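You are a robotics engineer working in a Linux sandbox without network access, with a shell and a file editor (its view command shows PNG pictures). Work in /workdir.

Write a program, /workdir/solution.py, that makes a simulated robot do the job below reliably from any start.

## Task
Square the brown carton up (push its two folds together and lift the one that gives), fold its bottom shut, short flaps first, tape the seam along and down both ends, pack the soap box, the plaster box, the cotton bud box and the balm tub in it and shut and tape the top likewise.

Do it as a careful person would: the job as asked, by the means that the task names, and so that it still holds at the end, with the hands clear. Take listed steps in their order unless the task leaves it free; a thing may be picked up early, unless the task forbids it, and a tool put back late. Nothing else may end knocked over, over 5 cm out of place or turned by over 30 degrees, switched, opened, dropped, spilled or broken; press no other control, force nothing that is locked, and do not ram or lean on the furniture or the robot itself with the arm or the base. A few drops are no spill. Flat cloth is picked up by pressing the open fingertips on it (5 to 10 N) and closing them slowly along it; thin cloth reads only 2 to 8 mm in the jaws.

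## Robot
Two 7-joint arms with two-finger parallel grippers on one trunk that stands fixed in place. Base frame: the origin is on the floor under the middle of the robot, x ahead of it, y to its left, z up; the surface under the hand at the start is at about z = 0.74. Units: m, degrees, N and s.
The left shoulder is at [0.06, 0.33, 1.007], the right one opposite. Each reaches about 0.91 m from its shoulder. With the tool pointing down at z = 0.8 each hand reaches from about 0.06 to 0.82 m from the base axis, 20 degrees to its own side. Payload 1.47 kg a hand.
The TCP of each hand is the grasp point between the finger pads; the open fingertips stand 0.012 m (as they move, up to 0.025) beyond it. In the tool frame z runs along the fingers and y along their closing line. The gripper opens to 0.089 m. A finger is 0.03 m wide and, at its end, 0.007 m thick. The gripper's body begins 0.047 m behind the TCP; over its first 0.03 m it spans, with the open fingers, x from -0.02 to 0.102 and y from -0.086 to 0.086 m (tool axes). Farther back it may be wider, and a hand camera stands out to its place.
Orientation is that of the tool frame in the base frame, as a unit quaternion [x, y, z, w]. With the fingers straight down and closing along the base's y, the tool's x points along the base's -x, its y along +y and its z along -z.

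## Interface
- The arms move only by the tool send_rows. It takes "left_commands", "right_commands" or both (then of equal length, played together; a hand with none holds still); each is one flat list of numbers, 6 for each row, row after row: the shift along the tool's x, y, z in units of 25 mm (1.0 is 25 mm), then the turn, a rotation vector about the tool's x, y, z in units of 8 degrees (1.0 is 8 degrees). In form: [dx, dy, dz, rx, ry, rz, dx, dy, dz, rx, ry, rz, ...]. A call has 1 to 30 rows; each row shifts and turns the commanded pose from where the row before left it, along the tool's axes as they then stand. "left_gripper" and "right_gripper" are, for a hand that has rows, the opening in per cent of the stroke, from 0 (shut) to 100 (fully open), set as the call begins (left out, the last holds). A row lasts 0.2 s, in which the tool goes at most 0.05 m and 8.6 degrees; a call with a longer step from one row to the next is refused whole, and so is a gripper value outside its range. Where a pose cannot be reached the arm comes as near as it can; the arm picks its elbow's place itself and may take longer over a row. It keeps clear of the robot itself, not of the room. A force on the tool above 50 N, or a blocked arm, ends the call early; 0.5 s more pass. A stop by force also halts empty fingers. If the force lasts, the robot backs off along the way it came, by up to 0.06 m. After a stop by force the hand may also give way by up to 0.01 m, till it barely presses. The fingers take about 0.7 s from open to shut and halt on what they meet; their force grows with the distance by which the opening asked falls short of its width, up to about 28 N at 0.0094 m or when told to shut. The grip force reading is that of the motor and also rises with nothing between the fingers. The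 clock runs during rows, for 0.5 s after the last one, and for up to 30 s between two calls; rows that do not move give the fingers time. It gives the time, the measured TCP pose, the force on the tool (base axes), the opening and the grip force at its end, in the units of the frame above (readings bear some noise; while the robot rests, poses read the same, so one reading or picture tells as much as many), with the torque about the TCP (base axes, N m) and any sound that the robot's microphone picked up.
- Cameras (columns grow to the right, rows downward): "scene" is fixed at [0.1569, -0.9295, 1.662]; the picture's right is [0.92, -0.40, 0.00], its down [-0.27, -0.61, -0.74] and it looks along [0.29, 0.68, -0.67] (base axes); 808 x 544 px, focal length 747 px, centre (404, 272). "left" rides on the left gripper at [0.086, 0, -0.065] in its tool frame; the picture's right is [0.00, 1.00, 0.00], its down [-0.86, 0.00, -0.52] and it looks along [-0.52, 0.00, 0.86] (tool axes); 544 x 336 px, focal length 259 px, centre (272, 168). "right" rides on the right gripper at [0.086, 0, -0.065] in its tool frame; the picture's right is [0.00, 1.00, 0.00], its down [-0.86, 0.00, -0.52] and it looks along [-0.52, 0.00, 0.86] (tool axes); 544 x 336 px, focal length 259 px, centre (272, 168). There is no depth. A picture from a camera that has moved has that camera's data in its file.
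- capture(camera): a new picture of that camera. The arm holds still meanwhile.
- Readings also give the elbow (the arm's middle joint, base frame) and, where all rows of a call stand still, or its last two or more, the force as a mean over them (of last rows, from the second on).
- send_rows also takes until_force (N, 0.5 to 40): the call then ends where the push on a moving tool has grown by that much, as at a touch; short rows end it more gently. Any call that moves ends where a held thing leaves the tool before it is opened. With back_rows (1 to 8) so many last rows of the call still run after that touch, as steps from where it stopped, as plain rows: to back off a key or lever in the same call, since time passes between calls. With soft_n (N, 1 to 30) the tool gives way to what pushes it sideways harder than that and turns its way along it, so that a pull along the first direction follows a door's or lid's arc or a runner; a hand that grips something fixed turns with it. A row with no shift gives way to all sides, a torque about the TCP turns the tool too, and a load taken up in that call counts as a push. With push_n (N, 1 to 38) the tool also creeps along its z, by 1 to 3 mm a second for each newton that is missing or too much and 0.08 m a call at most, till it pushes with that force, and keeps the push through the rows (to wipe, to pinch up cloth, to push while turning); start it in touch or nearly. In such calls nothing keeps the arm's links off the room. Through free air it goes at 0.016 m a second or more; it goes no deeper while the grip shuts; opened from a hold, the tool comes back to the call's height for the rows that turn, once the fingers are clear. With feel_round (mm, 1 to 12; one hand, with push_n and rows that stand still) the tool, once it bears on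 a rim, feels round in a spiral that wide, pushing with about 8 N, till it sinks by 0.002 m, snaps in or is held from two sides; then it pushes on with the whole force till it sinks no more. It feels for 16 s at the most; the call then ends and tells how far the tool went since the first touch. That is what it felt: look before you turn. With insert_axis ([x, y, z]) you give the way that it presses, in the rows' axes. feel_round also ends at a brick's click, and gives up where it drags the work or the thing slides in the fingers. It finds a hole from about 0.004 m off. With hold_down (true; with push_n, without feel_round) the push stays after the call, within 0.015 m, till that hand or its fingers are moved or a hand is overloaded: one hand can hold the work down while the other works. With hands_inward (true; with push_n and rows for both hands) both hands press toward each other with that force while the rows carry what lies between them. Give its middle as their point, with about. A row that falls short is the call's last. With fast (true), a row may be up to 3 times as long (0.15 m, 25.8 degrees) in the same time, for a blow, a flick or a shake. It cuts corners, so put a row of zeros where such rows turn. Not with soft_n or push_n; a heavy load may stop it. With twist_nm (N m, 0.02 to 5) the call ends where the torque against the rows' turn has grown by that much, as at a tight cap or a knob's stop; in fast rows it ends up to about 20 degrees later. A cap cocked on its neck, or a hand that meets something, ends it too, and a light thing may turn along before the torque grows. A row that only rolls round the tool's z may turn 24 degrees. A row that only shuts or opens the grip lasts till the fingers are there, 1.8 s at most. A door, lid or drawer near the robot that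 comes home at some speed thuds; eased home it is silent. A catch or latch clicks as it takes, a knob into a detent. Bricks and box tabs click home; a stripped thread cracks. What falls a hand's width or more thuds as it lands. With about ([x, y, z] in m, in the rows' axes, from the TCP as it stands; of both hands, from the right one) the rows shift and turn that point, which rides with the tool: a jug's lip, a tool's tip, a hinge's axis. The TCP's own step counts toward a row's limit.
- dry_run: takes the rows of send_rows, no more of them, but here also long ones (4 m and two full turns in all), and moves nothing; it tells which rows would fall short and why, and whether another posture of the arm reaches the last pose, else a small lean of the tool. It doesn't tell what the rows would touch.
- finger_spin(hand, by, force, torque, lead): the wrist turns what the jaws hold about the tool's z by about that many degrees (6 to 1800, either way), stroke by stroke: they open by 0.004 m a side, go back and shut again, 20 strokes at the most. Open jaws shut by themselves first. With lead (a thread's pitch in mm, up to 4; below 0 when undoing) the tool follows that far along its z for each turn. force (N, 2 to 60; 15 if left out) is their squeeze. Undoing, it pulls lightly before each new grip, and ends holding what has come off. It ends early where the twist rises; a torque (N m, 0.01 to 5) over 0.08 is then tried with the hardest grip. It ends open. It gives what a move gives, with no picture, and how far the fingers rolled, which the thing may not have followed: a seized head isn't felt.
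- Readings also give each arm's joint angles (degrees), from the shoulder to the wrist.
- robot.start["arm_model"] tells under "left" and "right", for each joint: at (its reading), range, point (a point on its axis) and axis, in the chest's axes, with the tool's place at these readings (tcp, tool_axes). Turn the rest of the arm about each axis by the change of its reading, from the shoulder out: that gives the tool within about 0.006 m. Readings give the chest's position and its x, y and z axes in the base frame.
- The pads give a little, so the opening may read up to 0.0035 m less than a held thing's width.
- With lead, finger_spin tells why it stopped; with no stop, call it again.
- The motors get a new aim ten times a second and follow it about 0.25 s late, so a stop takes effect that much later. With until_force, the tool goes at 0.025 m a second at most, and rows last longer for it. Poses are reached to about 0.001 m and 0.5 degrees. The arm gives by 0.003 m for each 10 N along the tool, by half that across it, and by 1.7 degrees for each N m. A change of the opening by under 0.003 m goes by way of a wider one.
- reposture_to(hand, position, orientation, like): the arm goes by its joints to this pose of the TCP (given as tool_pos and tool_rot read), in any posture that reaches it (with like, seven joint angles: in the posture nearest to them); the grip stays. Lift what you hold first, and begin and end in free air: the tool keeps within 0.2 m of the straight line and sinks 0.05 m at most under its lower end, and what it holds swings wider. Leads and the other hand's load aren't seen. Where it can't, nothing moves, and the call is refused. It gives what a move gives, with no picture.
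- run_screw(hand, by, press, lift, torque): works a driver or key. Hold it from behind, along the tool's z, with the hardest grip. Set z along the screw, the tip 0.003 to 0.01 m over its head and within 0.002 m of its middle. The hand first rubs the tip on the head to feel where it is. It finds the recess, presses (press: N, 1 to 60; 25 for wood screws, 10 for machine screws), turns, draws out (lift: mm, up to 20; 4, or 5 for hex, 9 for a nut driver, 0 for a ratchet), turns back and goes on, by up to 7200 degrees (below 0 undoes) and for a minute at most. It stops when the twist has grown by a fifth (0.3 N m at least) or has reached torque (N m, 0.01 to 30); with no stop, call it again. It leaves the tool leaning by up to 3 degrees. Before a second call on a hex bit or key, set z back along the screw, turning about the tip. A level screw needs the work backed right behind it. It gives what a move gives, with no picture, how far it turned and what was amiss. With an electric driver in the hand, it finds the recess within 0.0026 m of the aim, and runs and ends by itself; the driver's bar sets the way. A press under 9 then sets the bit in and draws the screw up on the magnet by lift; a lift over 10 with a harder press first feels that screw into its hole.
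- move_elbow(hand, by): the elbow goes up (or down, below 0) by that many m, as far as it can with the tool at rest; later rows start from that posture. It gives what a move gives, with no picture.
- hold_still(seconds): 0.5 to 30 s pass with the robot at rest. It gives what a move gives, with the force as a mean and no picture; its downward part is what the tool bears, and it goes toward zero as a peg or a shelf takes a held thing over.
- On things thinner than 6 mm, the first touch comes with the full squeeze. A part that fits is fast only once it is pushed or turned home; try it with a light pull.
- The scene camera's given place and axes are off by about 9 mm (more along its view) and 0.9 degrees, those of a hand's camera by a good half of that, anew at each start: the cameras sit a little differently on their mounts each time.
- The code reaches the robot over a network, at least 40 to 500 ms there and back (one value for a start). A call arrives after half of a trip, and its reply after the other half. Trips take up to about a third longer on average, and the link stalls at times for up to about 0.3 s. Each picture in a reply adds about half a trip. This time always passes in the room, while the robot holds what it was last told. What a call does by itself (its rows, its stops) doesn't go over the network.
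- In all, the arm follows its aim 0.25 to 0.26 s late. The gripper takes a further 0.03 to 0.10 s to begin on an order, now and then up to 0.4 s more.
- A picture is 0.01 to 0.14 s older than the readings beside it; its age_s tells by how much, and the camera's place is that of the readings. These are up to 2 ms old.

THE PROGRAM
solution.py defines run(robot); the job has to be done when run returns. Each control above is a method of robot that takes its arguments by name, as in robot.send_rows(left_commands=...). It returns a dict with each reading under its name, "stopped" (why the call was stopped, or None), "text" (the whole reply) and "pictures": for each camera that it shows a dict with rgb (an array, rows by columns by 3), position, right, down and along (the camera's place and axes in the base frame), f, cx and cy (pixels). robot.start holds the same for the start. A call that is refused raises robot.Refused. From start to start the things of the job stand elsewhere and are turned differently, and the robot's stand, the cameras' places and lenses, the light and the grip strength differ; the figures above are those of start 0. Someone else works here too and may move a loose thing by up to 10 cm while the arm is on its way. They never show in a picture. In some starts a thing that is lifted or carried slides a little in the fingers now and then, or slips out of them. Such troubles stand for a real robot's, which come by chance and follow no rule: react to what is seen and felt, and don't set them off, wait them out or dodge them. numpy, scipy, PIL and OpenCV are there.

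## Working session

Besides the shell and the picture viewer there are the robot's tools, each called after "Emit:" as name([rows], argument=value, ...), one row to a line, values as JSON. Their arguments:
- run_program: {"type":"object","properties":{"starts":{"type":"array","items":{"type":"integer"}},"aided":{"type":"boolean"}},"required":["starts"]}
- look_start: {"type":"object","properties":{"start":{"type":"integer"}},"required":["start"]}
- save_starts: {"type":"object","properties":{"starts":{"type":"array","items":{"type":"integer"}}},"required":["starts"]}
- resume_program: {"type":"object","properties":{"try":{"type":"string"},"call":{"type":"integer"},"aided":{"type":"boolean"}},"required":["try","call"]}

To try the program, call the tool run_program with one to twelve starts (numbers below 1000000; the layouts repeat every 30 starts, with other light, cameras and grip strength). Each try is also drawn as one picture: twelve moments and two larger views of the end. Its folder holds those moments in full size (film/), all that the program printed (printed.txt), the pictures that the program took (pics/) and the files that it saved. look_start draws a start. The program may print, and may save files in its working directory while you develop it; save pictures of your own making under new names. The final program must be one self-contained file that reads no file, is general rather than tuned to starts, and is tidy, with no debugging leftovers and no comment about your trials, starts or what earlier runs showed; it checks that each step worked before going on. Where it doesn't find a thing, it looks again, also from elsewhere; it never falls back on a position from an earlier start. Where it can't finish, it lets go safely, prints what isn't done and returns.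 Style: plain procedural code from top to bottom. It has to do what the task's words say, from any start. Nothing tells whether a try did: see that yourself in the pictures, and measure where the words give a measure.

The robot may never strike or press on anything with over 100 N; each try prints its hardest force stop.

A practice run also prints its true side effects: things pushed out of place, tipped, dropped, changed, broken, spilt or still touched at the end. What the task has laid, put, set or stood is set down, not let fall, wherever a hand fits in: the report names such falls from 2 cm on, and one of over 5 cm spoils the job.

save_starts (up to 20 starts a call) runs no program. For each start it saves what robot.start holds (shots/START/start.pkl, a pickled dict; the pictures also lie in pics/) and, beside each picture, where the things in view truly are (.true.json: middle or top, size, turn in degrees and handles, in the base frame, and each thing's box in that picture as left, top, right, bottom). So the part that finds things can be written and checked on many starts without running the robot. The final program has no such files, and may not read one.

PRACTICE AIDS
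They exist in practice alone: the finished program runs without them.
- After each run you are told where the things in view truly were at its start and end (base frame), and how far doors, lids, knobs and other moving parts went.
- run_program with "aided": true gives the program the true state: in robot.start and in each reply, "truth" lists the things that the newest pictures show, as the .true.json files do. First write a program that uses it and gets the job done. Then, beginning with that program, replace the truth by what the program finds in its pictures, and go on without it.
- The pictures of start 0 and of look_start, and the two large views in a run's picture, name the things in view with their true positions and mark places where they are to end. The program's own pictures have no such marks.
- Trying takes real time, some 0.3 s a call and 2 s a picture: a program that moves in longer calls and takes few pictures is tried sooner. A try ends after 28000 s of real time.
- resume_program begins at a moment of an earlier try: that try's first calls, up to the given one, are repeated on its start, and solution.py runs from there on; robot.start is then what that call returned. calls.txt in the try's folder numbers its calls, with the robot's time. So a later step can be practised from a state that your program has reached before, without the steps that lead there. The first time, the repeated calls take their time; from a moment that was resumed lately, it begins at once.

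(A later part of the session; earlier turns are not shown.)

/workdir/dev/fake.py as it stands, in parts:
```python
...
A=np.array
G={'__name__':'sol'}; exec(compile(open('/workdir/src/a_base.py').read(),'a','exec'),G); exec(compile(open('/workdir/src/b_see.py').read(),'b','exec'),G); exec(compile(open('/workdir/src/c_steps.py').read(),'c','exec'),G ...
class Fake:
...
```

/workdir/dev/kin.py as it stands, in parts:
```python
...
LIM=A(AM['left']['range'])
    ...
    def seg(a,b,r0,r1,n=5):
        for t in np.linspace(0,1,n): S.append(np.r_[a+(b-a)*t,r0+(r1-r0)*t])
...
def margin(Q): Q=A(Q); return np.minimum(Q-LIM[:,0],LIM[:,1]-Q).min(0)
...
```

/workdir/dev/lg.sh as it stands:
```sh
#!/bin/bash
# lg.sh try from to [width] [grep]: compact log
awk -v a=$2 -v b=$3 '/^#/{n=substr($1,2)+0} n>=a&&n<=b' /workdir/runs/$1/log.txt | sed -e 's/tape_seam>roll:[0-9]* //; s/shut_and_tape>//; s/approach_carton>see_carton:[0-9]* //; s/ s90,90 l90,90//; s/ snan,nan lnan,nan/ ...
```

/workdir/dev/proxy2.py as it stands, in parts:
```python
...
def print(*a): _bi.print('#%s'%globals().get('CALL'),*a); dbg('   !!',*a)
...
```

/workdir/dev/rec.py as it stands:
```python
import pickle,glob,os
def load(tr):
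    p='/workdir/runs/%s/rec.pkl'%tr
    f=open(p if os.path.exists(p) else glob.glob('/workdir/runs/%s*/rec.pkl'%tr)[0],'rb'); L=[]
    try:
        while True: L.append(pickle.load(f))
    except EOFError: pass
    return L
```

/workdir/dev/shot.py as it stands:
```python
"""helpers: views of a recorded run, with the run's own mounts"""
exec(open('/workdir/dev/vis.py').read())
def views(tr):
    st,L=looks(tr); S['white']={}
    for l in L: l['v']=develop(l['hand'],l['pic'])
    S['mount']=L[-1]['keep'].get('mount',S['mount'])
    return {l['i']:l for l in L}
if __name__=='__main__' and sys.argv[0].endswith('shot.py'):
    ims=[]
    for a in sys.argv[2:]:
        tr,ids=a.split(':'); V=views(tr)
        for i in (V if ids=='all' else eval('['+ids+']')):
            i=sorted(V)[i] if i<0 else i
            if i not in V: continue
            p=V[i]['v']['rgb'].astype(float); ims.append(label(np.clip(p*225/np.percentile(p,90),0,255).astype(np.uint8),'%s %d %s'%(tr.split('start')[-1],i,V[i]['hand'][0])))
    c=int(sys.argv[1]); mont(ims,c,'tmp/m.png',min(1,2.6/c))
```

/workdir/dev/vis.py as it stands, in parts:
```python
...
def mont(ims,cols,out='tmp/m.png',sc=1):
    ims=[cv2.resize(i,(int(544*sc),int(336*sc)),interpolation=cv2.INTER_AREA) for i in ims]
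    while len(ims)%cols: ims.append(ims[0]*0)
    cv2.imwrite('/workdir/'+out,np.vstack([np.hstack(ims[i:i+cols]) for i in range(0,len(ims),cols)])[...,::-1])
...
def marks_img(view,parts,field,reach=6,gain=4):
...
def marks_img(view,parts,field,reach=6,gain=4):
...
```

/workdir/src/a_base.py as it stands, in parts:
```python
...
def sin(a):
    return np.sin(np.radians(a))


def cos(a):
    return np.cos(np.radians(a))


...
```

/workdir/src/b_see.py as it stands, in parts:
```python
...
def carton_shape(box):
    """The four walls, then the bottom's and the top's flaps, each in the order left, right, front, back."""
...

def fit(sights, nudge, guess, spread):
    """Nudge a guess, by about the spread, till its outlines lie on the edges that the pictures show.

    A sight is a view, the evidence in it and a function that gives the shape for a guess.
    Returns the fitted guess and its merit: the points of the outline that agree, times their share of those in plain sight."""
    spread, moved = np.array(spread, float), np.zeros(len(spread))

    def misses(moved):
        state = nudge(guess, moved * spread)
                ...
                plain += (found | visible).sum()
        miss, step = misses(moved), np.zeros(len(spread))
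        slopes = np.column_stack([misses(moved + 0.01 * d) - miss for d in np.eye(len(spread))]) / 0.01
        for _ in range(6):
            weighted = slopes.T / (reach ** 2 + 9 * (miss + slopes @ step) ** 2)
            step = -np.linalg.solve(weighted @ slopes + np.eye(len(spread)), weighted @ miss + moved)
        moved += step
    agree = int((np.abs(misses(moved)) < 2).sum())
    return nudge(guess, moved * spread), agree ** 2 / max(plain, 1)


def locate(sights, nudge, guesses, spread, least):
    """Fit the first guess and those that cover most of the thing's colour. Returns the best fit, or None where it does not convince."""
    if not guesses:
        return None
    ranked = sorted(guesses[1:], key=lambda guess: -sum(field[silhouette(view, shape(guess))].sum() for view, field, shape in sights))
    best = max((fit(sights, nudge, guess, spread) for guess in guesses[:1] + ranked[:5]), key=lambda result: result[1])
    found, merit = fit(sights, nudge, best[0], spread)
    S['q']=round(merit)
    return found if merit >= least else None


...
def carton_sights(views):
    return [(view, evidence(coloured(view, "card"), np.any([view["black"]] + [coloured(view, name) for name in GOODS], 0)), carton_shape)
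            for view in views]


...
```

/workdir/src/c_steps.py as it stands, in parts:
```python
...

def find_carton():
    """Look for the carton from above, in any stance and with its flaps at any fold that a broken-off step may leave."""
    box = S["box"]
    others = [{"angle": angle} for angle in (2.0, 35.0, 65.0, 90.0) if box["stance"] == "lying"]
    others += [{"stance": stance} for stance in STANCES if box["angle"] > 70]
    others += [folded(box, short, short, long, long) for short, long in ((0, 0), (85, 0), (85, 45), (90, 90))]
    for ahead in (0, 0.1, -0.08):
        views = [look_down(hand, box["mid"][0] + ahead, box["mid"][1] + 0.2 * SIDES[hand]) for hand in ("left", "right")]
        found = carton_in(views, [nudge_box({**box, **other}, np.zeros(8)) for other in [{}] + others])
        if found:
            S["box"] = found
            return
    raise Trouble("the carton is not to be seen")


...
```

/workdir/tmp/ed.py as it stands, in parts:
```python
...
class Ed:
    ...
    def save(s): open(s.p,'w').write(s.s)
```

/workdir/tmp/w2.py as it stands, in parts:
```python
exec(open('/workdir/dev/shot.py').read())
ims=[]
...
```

View /workdir/tmp/m.png

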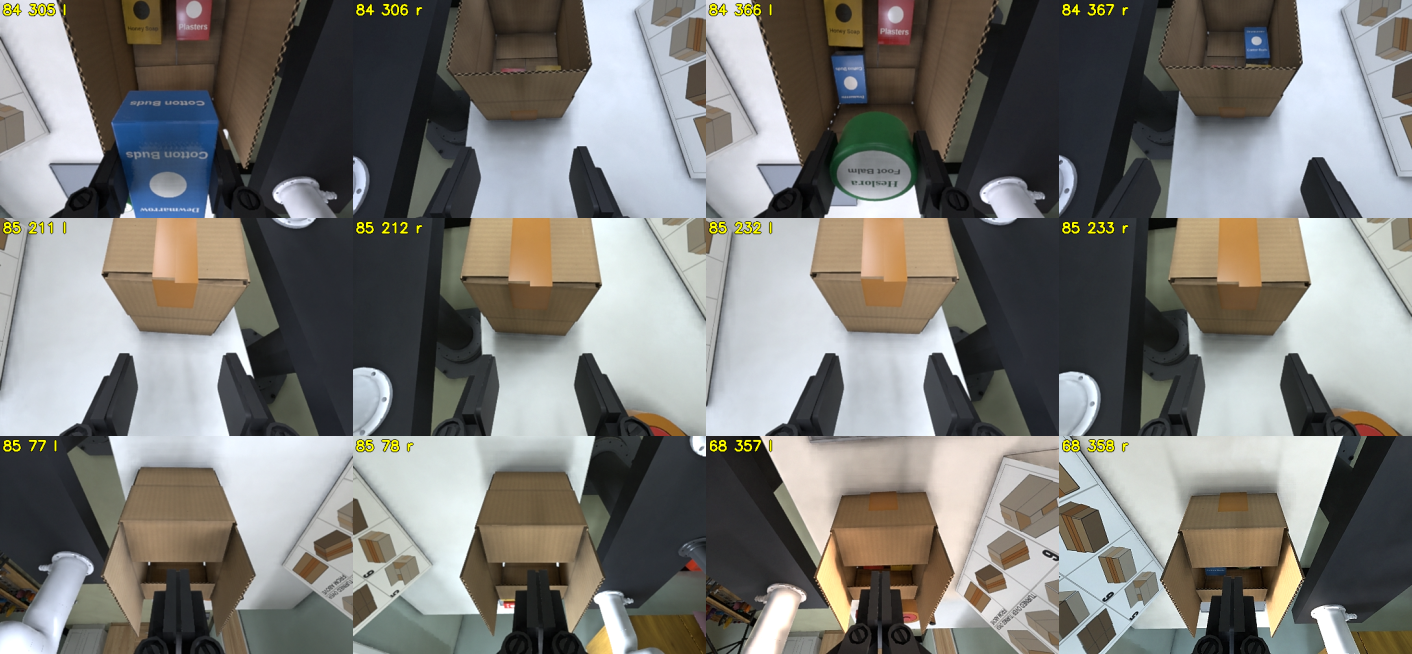

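```bash
cd /workdir; cat > tmp/f1.py <<'E'
import sys; sys.path.insert(0,'/workdir/dev')
from rec import load; import numpy as np, glob, os
A=np.array
for tr in sorted(glob.glob('/workdir/runs/05[134]*')):
    L=load(os.path.basename(tr)); o=[]
    for i,(name,kw,rep,fr,keep) in enumerate(L[1:],1):
        if name=='hold_still' and any(f[0]=='fold_short_flaps' for f in fr):
            b=keep['box']; r=[]
            for h,s in(('left',1),('right',-1)):
                inw=-s*b['u']; a=np.radians(140); out=np.sin(a)*A([0,0,1])-np.cos(a)*inw
                r.append('%.1f'%(A(rep[h+'_contact_force'])@out))
            o.append('/'.join(r))
        if name=='hold_still' and any(f[0]=='lift_gun' for f in fr): o.append('w%.1f'%rep['right_contact_force'][2])
    print(os.path.basename(tr),o)
E
python tmp/f1.py
cat > tmp/f2.py <<'E'
exec(open('/workdir/dev/shot.py').read().split("if __name__")[0])
import re
src2=open('/workdir/src/b_see.py').read(); f=src2[src2.index('def fit('):src2.index('def locate')].replace('agree ** 2 / max(plain, 1)','(agree, plain)').replace('def fit(','def fit2('); exec(f)
for tr in sys.argv[1:]:
    V=views(tr); log=open('/workdir/runs/%s/log.txt'%tr).read(); o=[]
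    for m in re.finditer(r'#(\d+) (\S+) PIC (\w+).*\n +=carton (None)?',log):
        i=int(m.group(1))
        if 'survey' in m.group(2): continue
        vs=[V[i]['v']]; 
        j=i-1 if i-1 in V else max(k for k in V if k<i) if 'find_carton' in m.group(2) else None
        if j: vs=[V[j]['v']]+vs
        nxt=min([k for k in V if k>i] or [i]); 
        from rec import load
        if 'L' not in globals() or L[1]!=tr: L=(load(tr),tr)
        box=L[0][min(i+1,len(L[0])-1)][4]['box']
        b,(a,p)=fit2(carton_sights(vs),nudge_box,box,[0.02, 0.02, 10, 5, 4, 4, 4, 4]); o.append('%s%d:%d/%.2f'%('!' if m.group(4) else '',i,a/len(vs),a/p))
    print(tr,' '.join(o))
E
python tmp/f2.py 054_start84 054_start85 054_start68 054_start77 2>&1 | tail
```

```text
051_start61 ['2.0/2.8', '2.6/2.6']
051_start82 ['1.9/1.8']
053_start82 ['1.9/1.8', 'w-4.2', '2.4/2.4', 'w-4.2']
054_start27 ['1.6/2.7', 'w-4.4', '1.8/2.5', 'w-4.8']
054_start34 ['1.7/2.2', 'w-3.7', '2.6/2.5', 'w-4.3']
054_start53 ['1.0/2.5', 'w-4.3']
054_start66 ['1.5/2.4', 'w-4.7', '3.0/2.3', 'w-4.7']
054_start68 ['1.5/2.4', 'w-4.2', '3.2/2.7', 'w-4.1']
054_start77 ['2.3/1.5', 'w-4.3', '1.8/2.1', 'w-4.5']
054_start84 ['2.4/2.3', 'w-4.9', '2.0/2.4', 'w-3.4']
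054_start85 ['1.6/3.0', 'w-4.5', '2.4/3.4', 'w-4.5']
054_start84 20:90/0.78 45:136/0.85 51:131/0.81 60:90/0.92 72:148/0.91 81:133/0.90 86:98/0.49 96:113/0.87 199:78/0.81 205:77/0.79 214:109/0.89 220:114/0.93 229:73/0.88 246:78/0.67 277:95/0.75 !306:59/0.66 322:130/0.92 337:66/0.72 !367:61/0.66 382:128/0.91 397:64/0.65 419:129/0.86 428:114/0.85 435:99/0.60 445:94/0.83 545:89/0.97
054_start85 19:83/0.74 42:120/0.74 48:120/0.73 57:87/0.93 69:116/0.66 78:100/0.63 85:137/0.86 91:112/0.71 96:119/0.60 106:96/0.93 206:66/0.69 !212:62/0.66 225:82/0.76 !233:62/0.68 246:82/0.76 254:62/0.67 263:89/0.72 269:91/0.75 278:73/0.88 295:79/0.79 338:95/0.80 !367:67/0.61 383:135/0.99 398:70/0.65 428:86/0.73 450:117/0.70 459:103/0.69 466:116/0.74 476:97/0.87 576:80/0.86
054_start68 18:90/0.78 41:131/0.96 47:127/0.94 56:89/0.81 68:141/0.82 77:126/0.80 82:139/0.73 92:95/0.85 189:97/0.97 195:94/0.95 204:109/0.86 210:103/0.82 219:93/0.92 236:82/0.64 267:90/0.71 296:107/0.87 326:102/0.86 349:133/0.79 358:112/0.75 367:137/0.94 373:115/0.77 379:143/0.84 389:103/0.89 !445:1/0.01 !451:1/0.01 !457:1/0.01
054_start77 17:73/0.76 41:124/0.77 47:129/0.78 56:95/0.95 68:136/0.86 77:134/0.89 82:135/0.66 92:110/0.81 189:72/0.73 195:73/0.75 204:99/0.80 210:95/0.77 219:82/0.91 236:70/0.62 267:73/0.64 296:68/0.81 326:87/0.76 349:124/0.83 358:116/0.80 365:140/0.81 375:84/0.80 478:91/0.99
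```

```bash
cd /workdir; cat > tmp/f3.py <<'E'
exec(open('/workdir/dev/shot.py').read().split("if __name__")[0])
from rec import load
ims=[]
for a in sys.argv[1:]:
    tr,i=a.split(':'); i=int(i); V=views(tr); box=load(tr)[i][4]['box']; vs=[V[i-1]['v'],V[i]['v']]
    b,q=fit(carton_sights(vs),nudge_box,box,[0.02, 0.02, 10, 5, 4, 4, 4, 4]); print(q,b['mid'],b['top'],b['bottom'])
    for v,f,_ in carton_sights(vs):
        v=dict(v,rgb=np.clip(v['rgb']*225./np.percentile(v['rgb'],90),0,255).astype(np.uint8)); ims.append(marks_img(v,carton_shape(b),f))
mont(ims,2 if len(ims)<5 else 3,'tmp/m.png',1 if len(ims)>4 else 1.3)
E
python tmp/f3.py 054_start85:212 054_start84:306 054_start85:78
```

```text
82.22459893048128 [ 0.40376246 -0.12930323  0.866     ] [0. 0. 0. 0.] [90.         90.         90.20966417 90.        ]
79.11173184357541 [ 0.4064439  -0.08908048  0.7925    ] [ 0.41796241  0.93492295 -1.72977046 -2.28385048] [90.         90.         86.03897924 89.78473726]
147.17981072555204 [ 0.40603079 -0.12660186  0.866     ] [0. 0. 0. 0.] [86.         86.44650923 -2.26329102 -1.21203823]
```

View /workdir/tmp/m.png

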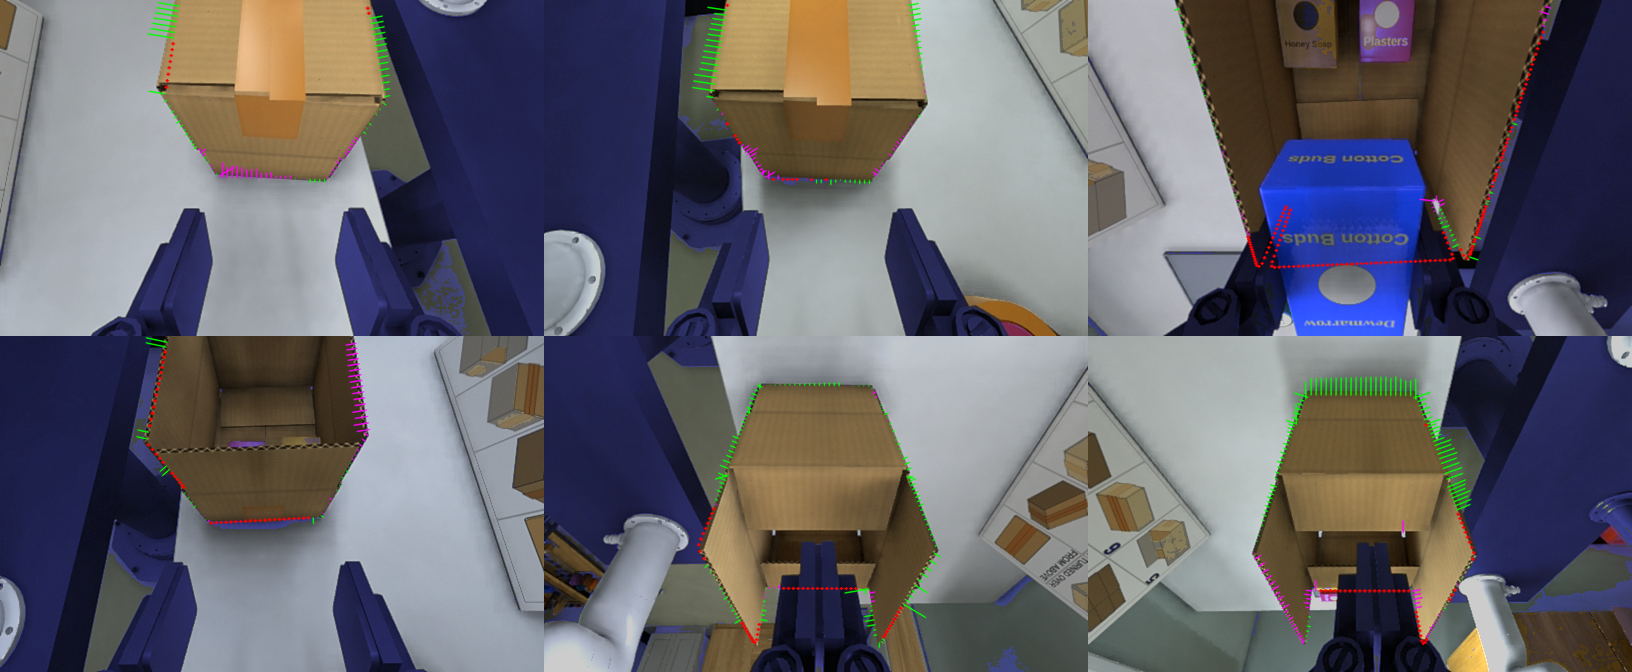

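```bash
cd /workdir; bash dev/lg.sh 054_start53 288 335 220; echo; bash dev/lg.sh 054_start27 90 600 200 "see_he|gun_in|return_gun|lift_gun:87"
```

```text
#288 look_down>swing:263 t563 L[623,281,1057] F[-1,0,1] w0 q14,6,-9,98,0,63,5
#289 look_down>grip:250 t565 L[623,281,1057] F[-1,1,1] w89
#290 find_good>look_down:602 PIC left B[484,-93,792] y-2 W87 up snan,0 l-1,-1 =good_i [633,326,764] y97 up0,0,10 q40
#291 pack>take_good:1065 t567 L[632,330,896] F[-1,0,1] w72
#292 pack>take_good:1066 t568 L[634,330,848] F[0,1,1] w72
#293 pack>take_good:1067 PIC left =good_i [635,328,767] y99 up0,0,10 q89
#294 pack>take_good:1070 t570 L[636,328,818] F[1,0,1] w72
#295 pack>take_good:1070 t572 L[635,327,776] F[0,1,0] w72
#296 take_good>grip:250 t574 L[636,327,777] F[0,0,1] w49
#297 pack>take_good:1087 t576 L[634,328,857] F[0,1,1] w49 bud[629,327,843] y99 t0
#298 pack:1100 t577 L[595,330,978] F[1,1,0] w49 bud[590,329,964] y99 t0
#299 pack:1102 t580 L[484,110,999] F[0,0,0] w49 B[484,-93,792] y-2 W87 up s0,0 l-1,-1 bud[480,113,985] y50 t0
#300 pack>approach_carton:590 t582 L[484,-16,987] F[0,-2,-1] w42 R[477,-313,970] F[0,0,-1] w59 bud[484,80,757] y38 t0 <thud> STOP row 7 (left hand): the held thing left the tool; the comman !! Trouble: a thing slipped ou
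#301 let_go:1141 t583 L[484,-13,1024] F[0,-1,1] w42
#302 let_go:1141 t584 R[476,-340,991] F[0,1,1] w59
#303 let_go>rise:275 t585 R[477,-341,999] F[0,0,1] w59
#304 look_down>swing:263 t587 L[474,53,1068] F[0,0,0] w42 q30,-6,8,111,-13,64,6
#305 look_down>swing:263 t588 L[446,111,1091] F[1,0,-1] w42 q35,-26,2,132,-22,51,47
#306 look_down>grip:250 t590 L[447,110,1090] F[0,0,0] w89
#307 find_carton>look_down:602 PIC left
#308 look_down>swing:263 t592 R[450,-323,1002] F[0,1,0] w59 q0,-13,-15,128,29,74,-82
#309 look_down>swing:263 t594 R[445,-314,1030] F[0,0,0] w59 q5,-27,-8,136,11,60,-35
#310 look_down>swing:263 t595 R[447,-289,1090] F[1,0,0] w59 q8,-41,0,144,-6,47,11
#311 look_down>grip:250 t597 R[447,-289,1090] F[0,-1,1] w88
#312 find_carton>look_down:602 PIC right =carton B[485,-92,792] y-2 W87 up f0,1,-2,-2 q284
#313 look_down>swing:263 t603 L[623,278,1057] F[-1,0,-1] w89 q18,7,-13,98,0,63,5
#314 look_down>grip:250 t604 L[623,278,1057] F[0,0,0] w89
#315 find_good>look_down:602 PIC left =good_i [486,83,763] y38 up0,0,10 q34
#316 pack>take_good:1065 t606 L[485,85,896] F[0,0,-1] w72 B[484,-93,793] y-2 W87 up s0,0 l-1,-1
#317 pack>take_good:1066 t608 L[487,82,848] F[0,0,0] w72
#318 pack>take_good:1067 PIC left B[484,-93,792] y-2 W87 up s0,0 l-1,-1 =good_i [487,78,759] y37 up0,0,10 q33
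#319 pack>take_good:1070 t609 L[490,78,841] F[-1,0,0] w72 B[484,-93,792] y-2 W87 up s-1,0 l-1,-1 STOP row 1 (left hand): the force on the tool changed by as much
#320 pack>take_good:1074 t610 L[491,78,840] F[-1,-2,2] w72 B[484,-93,792] y-2 W87 up s-2,0 l-1,-1
#321 pack>take_good:1077 t613 L[471,63,839] F[0,0,0] w72 B[479,-98,793] y1 W87 up s2,0 l-1,-1 soa[529,-143,762] y-179 t0 pla[458,-149,760] y-175 t0
#322 pack>take_good:1078 t615 L[491,78,839] F[-1,0,2] w72 B[483,-96,795] y1 W87 up s-3,0 l-1,-1 pla[460,-146,763] y-176 t2
#323 pack>take_good:1079 t616 L[492,79,869] F[-1,0,0] w72 B[483,-93,793] y-1 W87 up s-1,0 l-1,-1 soa[531,-140,762] y179 t0 pla[460,-143,760] y-177 t0
#324 pack>take_good:1065 t617 L[489,80,896] F[0,-1,0] w72
#325 pack>take_good:1066 t618 L[490,80,848] F[-1,-1,1] w72
#326 pack>take_good:1067 PIC left =good_i None q0
#327 look_down>rise:275 t620 L[489,77,1000] F[1,0,0] w72
#328 look_down>swing:263 t622 L[622,276,1056] F[0,-1,0] w72 q15,6,-10,99,0,62,5 B[483,-93,792] y-1 W87 up s-1,0 l-1,-1
#329 look_down>grip:250 t625 L[622,278,1057] F[0,0,0] w89
#330 find_good>look_down:602 PIC left =good_i [486,83,763] y38 up0,0,10 q34
#331 pack>take_good:1065 t627 L[484,83,898] F[0,0,0] w72 B[483,-93,793] y-1 W87 up s-1,0 l-1,-1
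#332 pack>take_good:1066 t628 L[485,82,848] F[0,0,0] w72
#333 pack>take_good:1067 PIC left =good_i [488,77,760] y37 up0,0,10 q21
#334 pack>take_good:1070 t630 L[488,79,840] F[0,0,0] w72 B[483,-93,793] y-0 W87 up s-2,0 l-1,-1 STOP row 1 (left hand): the force on the tool changed by as much
#335 pack>take_good:1074 t631 L[487,78,838] F[2,0,2] w72


#97 find_gun>look_down:602 PIC right =gun_in [485,-391,769] y0 up0,0,10 q180
#100 take_gun>lift_gun:860 PIC right =gun_in [484,-392,771] y-0 up0,0,10 q196
#104 take_gun>lift_gun:874 t272 L[406,-165,943] F[-1,2,12] w60 R[540,-410,993] F[0,0,-4] w22 tap[591,-393,886] y-2 t66
#106 take_gun>lift_gun:876 t276 L[406,-165,943] F[-1,3,12] w60 R[539,-409,1034] F[0,0,-4] w22 tap[591,-393,927] y-2 t66
#108 take_gun>see_held_gun:550 PIC right =see_he True roller -42,36,262 tau 100 grip -99,-15,1 q65
#114 bring_gun>see_held_gun:550 PIC right =see_he True roller -42,37,260 tau 100 grip -98,-15,-1 q63
#178 return_gun:901 t428 R[509,-407,1049] F[1,-1,-4] w22 tap[571,-389,947] y0 t61
#179 return_gun>see_held_gun:550 PIC right =see_he True roller -44,36,262 tau 100 grip -100,-15,1 q72
#180 return_gun:903 t430 R[509,-408,1015] F[1,0,-4] w22 tap[572,-391,914] y0 t60
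#181 return_gun:904 t432 R[509,-407,985] F[0,1,-5] w22 tap[572,-390,884] y0 t60
#182 return_gun:905 t438 R[375,-407,808] F[0,0,-1] w22 tap[479,-390,781] y0 t5
#183 return_gun:906 t440 R[373,-406,791] F[0,-1,-2] w22 tap[478,-389,771] y0 t1
#184 return_gun>grip:250 t441 R[374,-406,790] F[0,0,0] w56
#185 return_gun:909 t443 R[373,-407,860] F[0,-1,1] w56
#186 return_gun:910 PIC right =gun_in [479,-392,771] y-0 up0,0,10 q194
#187 return_gun>rise:275 t446 R[374,-408,1001] F[0,0,1] w56
#407 find_gun>look_down:602 PIC right =gun_in [479,-390,769] y-0 up0,0,10 q180
#410 take_gun>lift_gun:860 PIC right =gun_in [479,-392,771] y-1 up0,0,10 q198
#414 take_gun>lift_gun:874 t918 L[408,-116,869] F[-3,2,13] w61 R[534,-410,993] F[1,0,-5] w22 tap[595,-394,894] y-2 t58
#416 take_gun>lift_gun:876 t922 L[408,-116,869] F[-2,2,13] w61 R[534,-409,1034] F[1,0,-3] w22 tap[596,-394,936] y-2 t58
#418 take_gun>see_held_gun:550 PIC right =see_he True roller -10,36,262 tau 92 grip -96,-15,0 q93
#424 bring_gun>see_held_gun:550 PIC right =see_he True roller -11,35,262 tau 93 grip -96,-16,-1 q76
#490 return_gun:901 t1073 R[507,-408,1049] F[0,0,-4] w22 tap[568,-392,944] y-1 t60 <snap>
#491 return_gun>see_held_gun:550 PIC right =see_he True roller -11,36,267 tau 93 grip -101,-15,-1 q88
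#492 return_gun:903 t1076 R[505,-408,1019] F[0,0,-4] w22 tap[567,-392,914] y-2 t60
#493 return_gun:904 t1078 R[505,-408,987] F[0,0,-4] w22 B[418,-89,792] y-4 W90 up tap[566,-392,882] y-2 t60
#494 return_gun:905 t1083 R[368,-407,807] F[1,-1,-2] w22 B[417,-89,792] y-4 W90 up tap[473,-391,779] y-1 t4
#495 return_gun:906 t1085 R[367,-406,790] F[2,-1,-1] w22 tap[472,-391,770] y-1 t1
#496 return_gun>grip:250 t1087 R[367,-406,789] F[0,0,0] w56
#497 return_gun:909 t1089 R[367,-407,859] F[-1,0,0] w56
#498 return_gun:910 PIC right =gun_in [473,-393,771] y-1 up0,0,10 q189
#499 return_gun>rise:275 t1092 R[367,-406,998] F[1,0,0] w56 B[418,-89,792] y-4 W90 up
```

```bash
cd /workdir; for s in 27 53 34; do n=$(grep -nE "thud|left the tool" runs/049_start$s/log.txt | grep -E "gun" | head -1 | cut -d: -f2 | awk '{print substr($1,2)}'); echo "== $s $n"; bash dev/lg.sh 049_start$s $((n-4)) $((n+2)) 220; done; grep -l thud runs/*/log.txt
```

```text
== 27 

== 53 
#1 survey>swing:252 t2 R[478,-98,1055] F[0,0,0] w89 q16,-7,16,113,-9,66,-84 B[569,-79,747] y1 W2 ly s0,-0 l0,0 soa[751,345,761] y99 t0 pla[737,434,759] y99 t0 bud[631,325,763] y99 t0 bal[616,414,762] y99 t0
#2 survey>swing:252 t4 R[456,-138,1080] F[0,-1,-1] w89 q23,-22,8,126,-14,58,-23

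== 34 108
#104 take_gun:536 t217 L[480,-160,944] F[-1,2,11] w60 R[533,-509,787] F[0,2,0] w22
#105 take_gun:540 t223 L[480,-160,944] F[-2,2,11] w60 R[680,-478,993] F[0,0,-4] w22 tap[724,-451,883] y11 t63
#106 take_gun>grip:239 t225 L[480,-160,944] F[-1,2,11] w60 R[680,-478,993] F[1,0,-3] w22
#107 take_gun:542 t227 L[480,-160,944] F[0,1,10] w60 R[680,-476,1054] F[0,0,-5] w22 tap[723,-449,944] y12 t63
#108 take_gun:543 t229 L[480,-161,948] F[-1,1,6] w59 R[572,-427,1074] F[0,-1,0] w0 B[484,-130,866] y-10 W88 bo s90,90 l87,87 STOP row 10 (right hand): the held thing left the tool; the comm
#109 take_gun:543 t230 L[482,-161,943] F[-1,2,13] w59 B[485,-130,866] y-9 W88 bo, line 221, in go return play({hand: between(S[hand], pose, int(np.ceil(rows))) for hand, pose in targets.items()}, widths, **options) File 

runs/041_start5/log.txt
runs/047_start27/log.txt
runs/049_start53/log.txt
runs/054_start53/log.txtgrep: runs/049_start27/log.txt: No such file or directory
awk: fatal: cannot open file `/workdir/runs/049_start27/log.txt' for reading: No such file or directory
```

```bash
cd /workdir; bash dev/lg.sh 054_start27 468 520 220; ls runs | grep -E "^04[6-9]"; for r in 047_start27 049_start53 049_start34; do echo == $r; grep -B3 -A1 -E "thud|left the tool" runs/$r/log.txt | grep -E "gun" | cut -c1-260 | tail -5; done
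```

```text
#468 t1027 L[414,-25,869] F[-4,4,16] w61 R[394,-420,989] F[-1,0,1] w22 b25 s108 h6 v0 f5.9 a94
#469 t1029 L[414,-25,869] F[-5,4,16] w61 R[394,-424,990] F[0,-1,0] w22 b25 s113 h6 v1 f5.6 a96
#470 t1031 L[414,-25,869] F[-5,4,15] w61 R[394,-432,989] F[0,-2,1] w22 b25 s123 h1 v1 f4.9 a117
#471 t1032 L[414,-25,869] F[-4,4,15] w61 R[392,-436,984] F[0,0,-4] w22 b25 s128 h-4 v-0 f0.6 a104
#472 t1037 L[414,-25,869] F[-4,4,15] w61 R[390,-470,902] F[0,1,-4] w22 B[417,-89,792] y-4 W90 up b8 s130 h-15 v-1 f0.7 a20
#473 t1038 L[414,-25,869] F[-5,4,15] w61 R[392,-468,904] F[0,-3,-4] w22 <rip> b8 s128 h-13 v1 f3.2 a164
#474 t1040 L[414,-25,869] F[-5,3,16] w61 R[392,-468,907] F[1,-4,-3] w22 b8 s128 h-13 v1 f3.9 a173
#475 t1042 L[414,-25,869] F[-4,2,16] w61 R[391,-467,908] F[0,-4,-4] w22 B[417,-89,792] y-3 W90 up b8 s128 h-12 v-0 f4.2 a178
#476 t1044 L[414,-25,869] F[-4,3,16] w61 R[391,-467,909] F[0,-5,-4] w22 b8 s128 h-11 v0 f5.4 a177
#477 t1045 L[414,-25,869] F[-5,4,16] w61 R[391,-467,907] F[-1,-6,-3] w22 b8 s128 h-13 v-0 f6.4 a169
#478 t1047 L[414,-25,869] F[-4,3,15] w61 R[391,-467,896] F[-1,-6,-3] w22 <rip> b8 s127 h-23 v0 f6.3 a169
#479 t1049 L[414,-25,869] F[-6,2,15] w61 R[391,-467,886] F[0,-6,-4] w22 b8 s127 h-34 v-0 f6.3 a170
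#480 t1051 L[414,-25,869] F[-5,3,16] w61 R[391,-467,870] F[0,-6,-3] w22 <rip> b8 s127 h-49 v-0 f5.9 a172
#481 t1055 L[415,-25,869] F[-4,3,15] w61 R[393,-433,945] F[1,-4,-4] w22 <snap, rip, snap, rip> b25 s126 h-46 v1 f4.1 a172
#482 t1057 L[415,-25,869] F[-4,3,16] w61 R[392,-435,943] F[0,-2,-4] w22 b25 s127 h-45 v-1 f1.7 a155
#483 tape_seam:1032 t1059 L[415,-25,869] F[-3,4,15] w61 R[390,-464,943] F[0,0,-4] w22 tap[399,-347,907] y86 t90
#484 tape_seam:1033 t1062 L[414,-25,869] F[-4,3,16] w60 R[394,-408,1050] F[0,0,-4] w22 B[417,-89,792] y-4 W90 up tap[400,-325,960] y86 t90
#485 tape_seam:1034 t1063 L[413,-24,870] F[0,0,0] w60 R[395,-408,1050] F[0,0,-5] w22 STOP row 5 (left hand): the held thing left the tool; the comman
#486 tape_seam:1034 t1064 R[395,-408,1049] F[0,1,-4] w22
#487 tape_seam:1034 t1066 L[414,-24,890] F[0,0,0] w60 R[395,-408,1049] F[0,0,-4] w22
#488 tape_seam:1036 t1069 L[414,-24,941] F[0,-1,1] w60 R[395,-408,1049] F[0,0,-4] w22
#489 tape_seam:1037 t1070 L[423,53,1020] F[0,0,0] w60 R[395,-408,1049] F[0,0,-4] w22
#490 return_gun:901 t1073 R[507,-408,1049] F[0,0,-4] w22 tap[568,-392,944] y-1 t60 <snap>
#491 return_gun>see_held_gun:550 PIC right =see_he True roller -11,36,267 tau 93 grip -101,-15,-1 q88
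#492 return_gun:903 t1076 R[505,-408,1019] F[0,0,-4] w22 tap[567,-392,914] y-2 t60
#493 return_gun:904 t1078 R[505,-408,987] F[0,0,-4] w22 B[418,-89,792] y-4 W90 up tap[566,-392,882] y-2 t60
#494 return_gun:905 t1083 R[368,-407,807] F[1,-1,-2] w22 B[417,-89,792] y-4 W90 up tap[473,-391,779] y-1 t4
#495 return_gun:906 t1085 R[367,-406,790] F[2,-1,-1] w22 tap[472,-391,770] y-1 t1
#496 return_gun>grip:250 t1087 R[367,-406,789] F[0,0,0] w56
#497 return_gun:909 t1089 R[367,-407,859] F[-1,0,0] w56
#498 return_gun:910 PIC right =gun_in [473,-393,771] y-1 up0,0,10 q189
#499 return_gun>rise:275 t1092 R[367,-406,998] F[1,0,0] w56 B[418,-89,792] y-4 W90 up
#500 approach_carton>swing:263 t1095 L[408,99,993] F[0,0,1] w60 q25,-9,-5,124,28,71,-56
#501 approach_carton>swing:263 t1097 L[428,140,1000] F[0,-1,1] w60 q8,-14,-5,137,56,70,-117
#502 approach_carton>swing:263 t1099 R[332,-371,826] F[0,0,2] w56 q30,24,-65,136,45,90,-93 B[417,-89,792] y-4 W90 up tap[486,-390,769] y-18 t0
#503 approach_carton>swing:263 t1101 R[403,-312,1000] F[0,0,0] w56 q-18,-15,-9,136,44,86,-128
#504 approach_carton:590 t1103 L[428,140,971] F[-1,0,0] w60 R[402,-313,971] F[0,0,-1] w56
#505 PIC left B[418,-89,792] y-4 W90 up
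#506 PIC right =carton B[419,-91,792] y-3 W90 up f90,90,90,90 q141 =taped True q[19, 16, 14, 7, 12, 17, 16] =taped True q[12, 12, 12, 14, 11, 9, 18]

046_start0
046_start5
047_start1
047_start10
047_start2
047_start20
047_start22
047_start23
047_start27
047_start9
048_start9
049_start31
049_start32
049_start33
049_start34
049_start39
049_start40
049_start50
049_start52
049_start53
049_start54
049_start56
049_start57
== 047_start27
#107 shut_and_tape>take_gun:531 t247 L[439,-163,943] F[-1,3,12] w61 R[511,-385,1129] F[-0,-0,-3] w22 tap[508,-368,1011] y-165 t92
#108 take_gun>wait:239 t249 L[439,-163,943] F[-2,2,12] w61 R[511,-385,1129] F[1,1,-3] w22 B[438,-134,866] y-7 W87 bo s90,90 l90,90
#109 take_gun>see_held_gun:293 PIC right
== 049_start53
== 049_start34
#105 shut_and_tape>take_gun:540 t223 L[480,-160,944] F[-2,2,11] w60 R[680,-478,993] F[0,-0,-4] w22 tap[724,-451,883] y11 t63
#106 take_gun>grip:239 t225 L[480,-160,944] F[-1,2,11] w60 R[680,-478,993] F[1,-0,-3] w22
#107 shut_and_tape>take_gun:542 t227 L[480,-160,944] F[0,1,10] w60 R[680,-476,1054] F[0,-0,-5] w22 tap[723,-449,944] y12 t63
#108 shut_and_tape>take_gun:543 t229 L[480,-161,948] F[-1,1,6] w59 R[572,-427,1074] F[0,-1,0] w0 B[484,-130,866] y-10 W88 bo s90,90 l87,87 STOP row 10 (right hand): the held thing left the tool; the comm
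#109 shut_and_tape>take_gun:543 t230 L[482,-161,943] F[-1,2,13] w59 B[485,-130,866] y-9 W88 bo s90,90 l90,90
```

```bash
cd /workdir; cat > tmp/q1.py <<'E'
import sys; sys.path.insert(0,'/workdir/dev')
from kin import *; from rec import load
import glob,os
for tr in sorted(glob.glob('/workdir/runs/05[34]*')):
    L=load(os.path.basename(tr)); print(os.path.basename(tr))
    for i,(name,kw,rep,fr,keep) in enumerate(L[1:],1):
        if name=='reposture_to' and kw['position'][2]<.97:
            h=kw['hand']; j=i-1
            while L[j][0]=='capture': j-=1
            print('   ',i,[f[0] for f in fr][-3:-1],h,'z%.3f'%kw['position'][2],A(L[j][2][h+'_joint angles']).round(),'->',A(rep[h+'_joint angles']).round(),A(L[j][2][h+'_elbow']))
E
python tmp/q1.py; python - <<'E'
import sys; sys.path.insert(0,'/workdir/dev')
from kin import *; from rec import load
L=load('054_start27'); print(LIM)
for i in list(range(440,500,3))+[499,502,503]:
    if L[i][0]!='capture': print(i,L[i][3][-1][0],A(L[i][2]['right_joint angles']).round(),A(L[i][2]['right_elbow']))
E
```

```text
053_start82
054_start27
    502 ['shut_and_tape', 'approach_carton'] right z0.826 [  85.   68. -129.  136.   47.   98.  -61.] -> [ 30.  24. -65. 136.  45.  90. -93.] [ 0.123 -0.075  1.145]
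054_start34
    479 ['shut_and_tape', 'approach_carton'] left z0.960 [-20.  18.  61.  96. -16.  75.   9.] -> [ -3.  11.  25. 106.  20.  75. -55.] [0.185 0.326 1.282]
054_start53
054_start66
054_start68
    438 ['find_carton', 'look_down'] left z0.854 [ 129.   41. -158.  158. -110.  -57.   69.] -> [ 101.   16. -104.  152.  -82.  -19.   66.] [-0.022  0.194  1.258]
    439 ['find_carton', 'look_down'] left z0.900 [ 101.   16. -104.  152.  -82.  -19.   66.] -> [ 73. -11. -51. 146. -54.  20.  61.] [0.098 0.258 1.294]
054_start77
054_start84
054_start85
[[-175.  175.]
 [-116.  118.]
 [-175.  175.]
 [  -3.  181.]
 [-175.  175.]
 [ -95.  178.]
 [-175.  175.]]
440 roll [35.  3. 10. 91.  1. 80. 48.] [ 0.109 -0.286  1.299]
443 roll [35.  3. 10. 90.  1. 81. 48.] [ 0.105 -0.286  1.295]
446 roll [34.  2. 10. 90.  1. 82. 48.] [ 0.105 -0.283  1.298]
449 roll [34.  1. 10. 92.  1. 82. 47.] [ 0.099 -0.292  1.299]
452 tape_seam [33. -1.  9. 94.  1. 82. 46.] [ 0.099 -0.293  1.3  ]
455 roll [ 29. -16.   2. 112.  12.  73.  33.] [ 0.035 -0.34   1.303]
458 roll [ 24. -32. -22. 134.  26.  70.   1.] [-0.039 -0.396  1.28 ]
461 roll [ 27. -24. -57. 134.  35.  82. -31.] [-0.003 -0.413  1.287]
464 tape_seam [ 57. -18. -98. 127.  36.  92. -44.] [ 0.054 -0.439  1.282]
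467 roll [ 57. -18. -99. 126.  36.  92. -44.] [ 0.051 -0.44   1.282]
470 roll [  58.  -19. -100.  125.   34.   92.  -43.] [ 0.049 -0.447  1.28 ]
473 roll [  77.  -47. -123.  117.   24.   90.  -43.] [ 0.051 -0.569  1.186]
476 roll [  76.  -46. -122.  117.   24.   90.  -42.] [ 0.046 -0.564  1.19 ]
479 roll [  78.  -49. -125.  117.   22.   88.  -43.] [ 0.05  -0.575  1.174]
482 roll [  66.  -24. -109.  127.   30.   85.  -44.] [ 0.053 -0.473  1.267]
485 tape_seam [  71.   38. -125.  121.   51.  113.  -57.] [ 0.153 -0.195  1.256]
488 tape_seam [  71.   38. -125.  121.   51.  113.  -57.] [ 0.154 -0.199  1.259]
494 return_gun [ 87.  74. -99. 154.  77.  78. -66.] [ 0.126 -0.053  1.099]
497 return_gun [  87.   73. -109.  150.   66.   84.  -64.] [ 0.126 -0.057  1.108]
499 rise [  85.   68. -129.  136.   47.   98.  -61.] [ 0.123 -0.075  1.145]
502 swing [ 30.  24. -65. 136.  45.  90. -93.] [ 0.208 -0.301  1.263]
503 swing [ -18.  -15.   -9.  136.   44.   86. -128.] [ 0.033 -0.33   1.304]
```

```bash
cd /workdir; cat > tmp/q2.py <<'E'
import sys; sys.path.insert(0,'/workdir/dev')
from kin import *; from rec import load
import glob,os
for tr in sorted(glob.glob('/workdir/runs/%s*'%sys.argv[1])):
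    L=load(os.path.basename(tr)); print(os.path.basename(tr)); seg=[]; cur=None
    for i,(name,kw,rep,fr,keep) in enumerate(L[1:],1):
        if name=='capture' or isinstance(rep,tuple): continue
        n=[f[0] for f in fr]; k=n[1] if n[0]=='shut_and_tape' else n[0]
        if k!=cur: seg.append([k,[],[]]); cur=k
        seg[-1][1].append(rep['left_joint angles']); seg[-1][2].append(rep['right_joint angles'])
    o=[]
    for k,l,r in seg:
        for h,Q in(('L',A(l)),('R',A(r))):
            j=np.abs(Q[:,2]).argmax()
            if abs(Q[j,2])>70 or margin(Q).min()<6 and k not in('survey',): o.append('%s %s q%s m%d(J%d)'%(k[:10],h,Q[j,:3].round().astype(int),margin(Q).min(),margin(Q).argmin()+1))
    print('    '+'; '.join(o))
E
python tmp/q2.py '05[34]'
```

```text
053_start82
    survey R q[ 84 -22 -77] m41(J4); square_up R q[ 84 -22 -77] m53(J7); pack R q[ 79 -52 -86] m36(J4); fold_short R q[ 76 -51 -82] m46(J4)
054_start27
    tape_seam R q[  53  -53 -108] m45(J4); pack L q[25 20 33] m2(J7); tape_seam R q[  78  -51 -126] m44(J4); return_gun R q[  85   68 -129] m27(J4); approach_c R q[  85   68 -129] m42(J4)
054_start34
    survey R q[ 80 -33 -80] m24(J7); square_up R q[ 80 -33 -80] m48(J7)
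054_start53
    survey R q[ 80 -29 -76] m41(J4); square_up R q[ 80 -29 -76] m51(J7); tape_seam R q[  72  -51 -116] m57(J4)
054_start66
    tape_seam R q[  59  -41 -117] m47(J4); pack L q[28 19 29] m3(J7); tape_seam R q[  66  -51 -121] m34(J4)
054_start68
    tape_seam R q[  53  -51 -109] m45(J4); pack L q[26 19 31] m3(J7); let_go L q[ 129   41 -158] m14(J1); find_carto L q[ 101   16 -104] m29(J4)
054_start77
    tape_seam R q[  42  -61 -100] m38(J4); pack L q[26 19 31] m4(J7); tape_seam R q[  72  -55 -121] m40(J4)
054_start84
    tape_seam R q[ 23   2 -80] m40(J6); pack R q[ 62 -68 -75] m29(J4); let_go R q[ 62 -68 -75] m40(J4); find_carto R q[ 61 -68 -73] m28(J4); pack R q[ 59 -68 -74] m28(J4)
054_start85
    tape_seam R q[  50  -49 -109] m44(J4); pack L q[29 28 26] m5(J7); pack R q[ 61 -68 -75] m29(J4); fold_short R q[ 61 -67 -71] m30(J4); tape_seam R q[  61  -50 -119] m32(J4)
```

```bash
cd /workdir; for r in 047_start27 049_start53 049_start34 041_start5; do echo == $r; tail -n 8 runs/$r/log.txt | cut -c1-200 | grep '^#' ; grep -n thud runs/$r/log.txt | cut -c1-330; ls runs/$r/film | tail -2; done; python - <<'E'
from PIL import Image; import glob
ims=[Image.open(sorted(glob.glob('/workdir/runs/%s/film/*'%r))[-1]).convert('RGB') for r in ('047_start27','049_start53','049_start34','054_start68')]
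print(ims[0].size); W,H=ims[0].size; o=Image.new('RGB',(2*W,2*H))
for k,i in enumerate(ims): o.paste(i,(k%2*W,k//2*H))
o.save('/workdir/tmp/m.png')
E
```

```text
== 047_start27
#110 shut_and_tape>tape_seam:605 t253 L[439,-162,947] F[-1,0,6] w60 R[483,-432,1174] F[0,0,-0] w0 B[438,-132,866] y-4 W88 bo s90,90 l88,87 tap[439,-337,827] y-57 t90 <thud> STOP row 9 (right hand): th
#111 shut_and_tape>tape_seam:605 t254 L[440,-162,943] F[-2,2,11] w60 B[438,-132,866] y-4 W88 bo s90,90 l90,90
110:#110 shut_and_tape>tape_seam:605 t253 L[439,-162,947] F[-1,0,6] w60 R[483,-432,1174] F[0,0,-0] w0 B[438,-132,866] y-4 W88 bo s90,90 l88,87 tap[439,-337,827] y-57 t90 <thud> STOP row 9 (right hand): the held thing left the tool; the comma
10_240s.png
11_254s.png
== 049_start53
#109 shut_and_tape>tape_seam:617 t221 L[479,-162,943] F[-0,2,11] w60 R[571,-127,1172] F[-1,-1,-3] w22 tap[584,-39,1091] y81 t90
#110 shut_and_tape>tape_seam:617 t223 L[479,-162,943] F[-1,2,11] w60 R[507,-22,1157] F[0,-1,1] w0 <thud>
110:#110 shut_and_tape>tape_seam:617 t223 L[479,-162,943] F[-1,2,11] w60 R[507,-22,1157] F[0,-1,1] w0 <thud>
10_206s.png
11_223s.png
== 049_start34
#108 shut_and_tape>take_gun:543 t229 L[480,-161,948] F[-1,1,6] w59 R[572,-427,1074] F[0,-1,0] w0 B[484,-130,866] y-10 W88 bo s90,90 l87,87 STOP row 10 (right hand): the held thing left the tool; the c
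#109 shut_and_tape>take_gun:543 t230 L[482,-161,943] F[-1,2,13] w59 B[485,-130,866] y-9 W88 bo s90,90 l90,90
10_213s.png
11_230s.png
== 041_start5
#131  tau -36 inplane -18.1 tcp in gun 225,-106,548 F [-0.1, -0.4, -0.1] M [0.01, 0.04, 0.0] w0.0 g22 G 634,64,767 -26.0 176 
#132 s113 h-65 phi180 b42 f t0.6 z3.1 v-0.0 roller 156,-129,9 off -33,-18 FL -2,2,15 C[0.418,-0.052,0.866] y-70 
#133 s113 h-65 phi180 b46 f t0.7 z3.5 v-0.0 roller 157,-131,7 off -33,-18 FL 0,2,14 C[0.418,-0.052,0.866] y-70 
#134 s113 h-65 phi180 b50 f t0.8 z3.5 v0.0 roller 155,-129,9 off -33,-18 FL -1,2,14 C[0.418,-0.052,0.866] y-70 
#135 s113 h-65 phi180 b54 f t1.7 z4.5 v0.2 roller 157,-131,9 off -33,-18 FL -1,1,14 C[0.418,-0.052,0.866] y-70 
#136 s113 h-65 phi180 b58 f t1.1 z4.4 v0.1 roller 155,-130,7 off -33,-18 FL -2,2,14 C[0.418,-0.052,0.866] y-70 
#136  tau -32 inplane -28.3 tcp in gun 158,-225,509 F [-0.4, -0.6, 0.6] M [0.01, 0.0, -0.01] w0.0 g21 G 634,64,767 -26.0 176 
111:   (#106 : thud
10_302s.png
11_306s.png
(640, 400)
```

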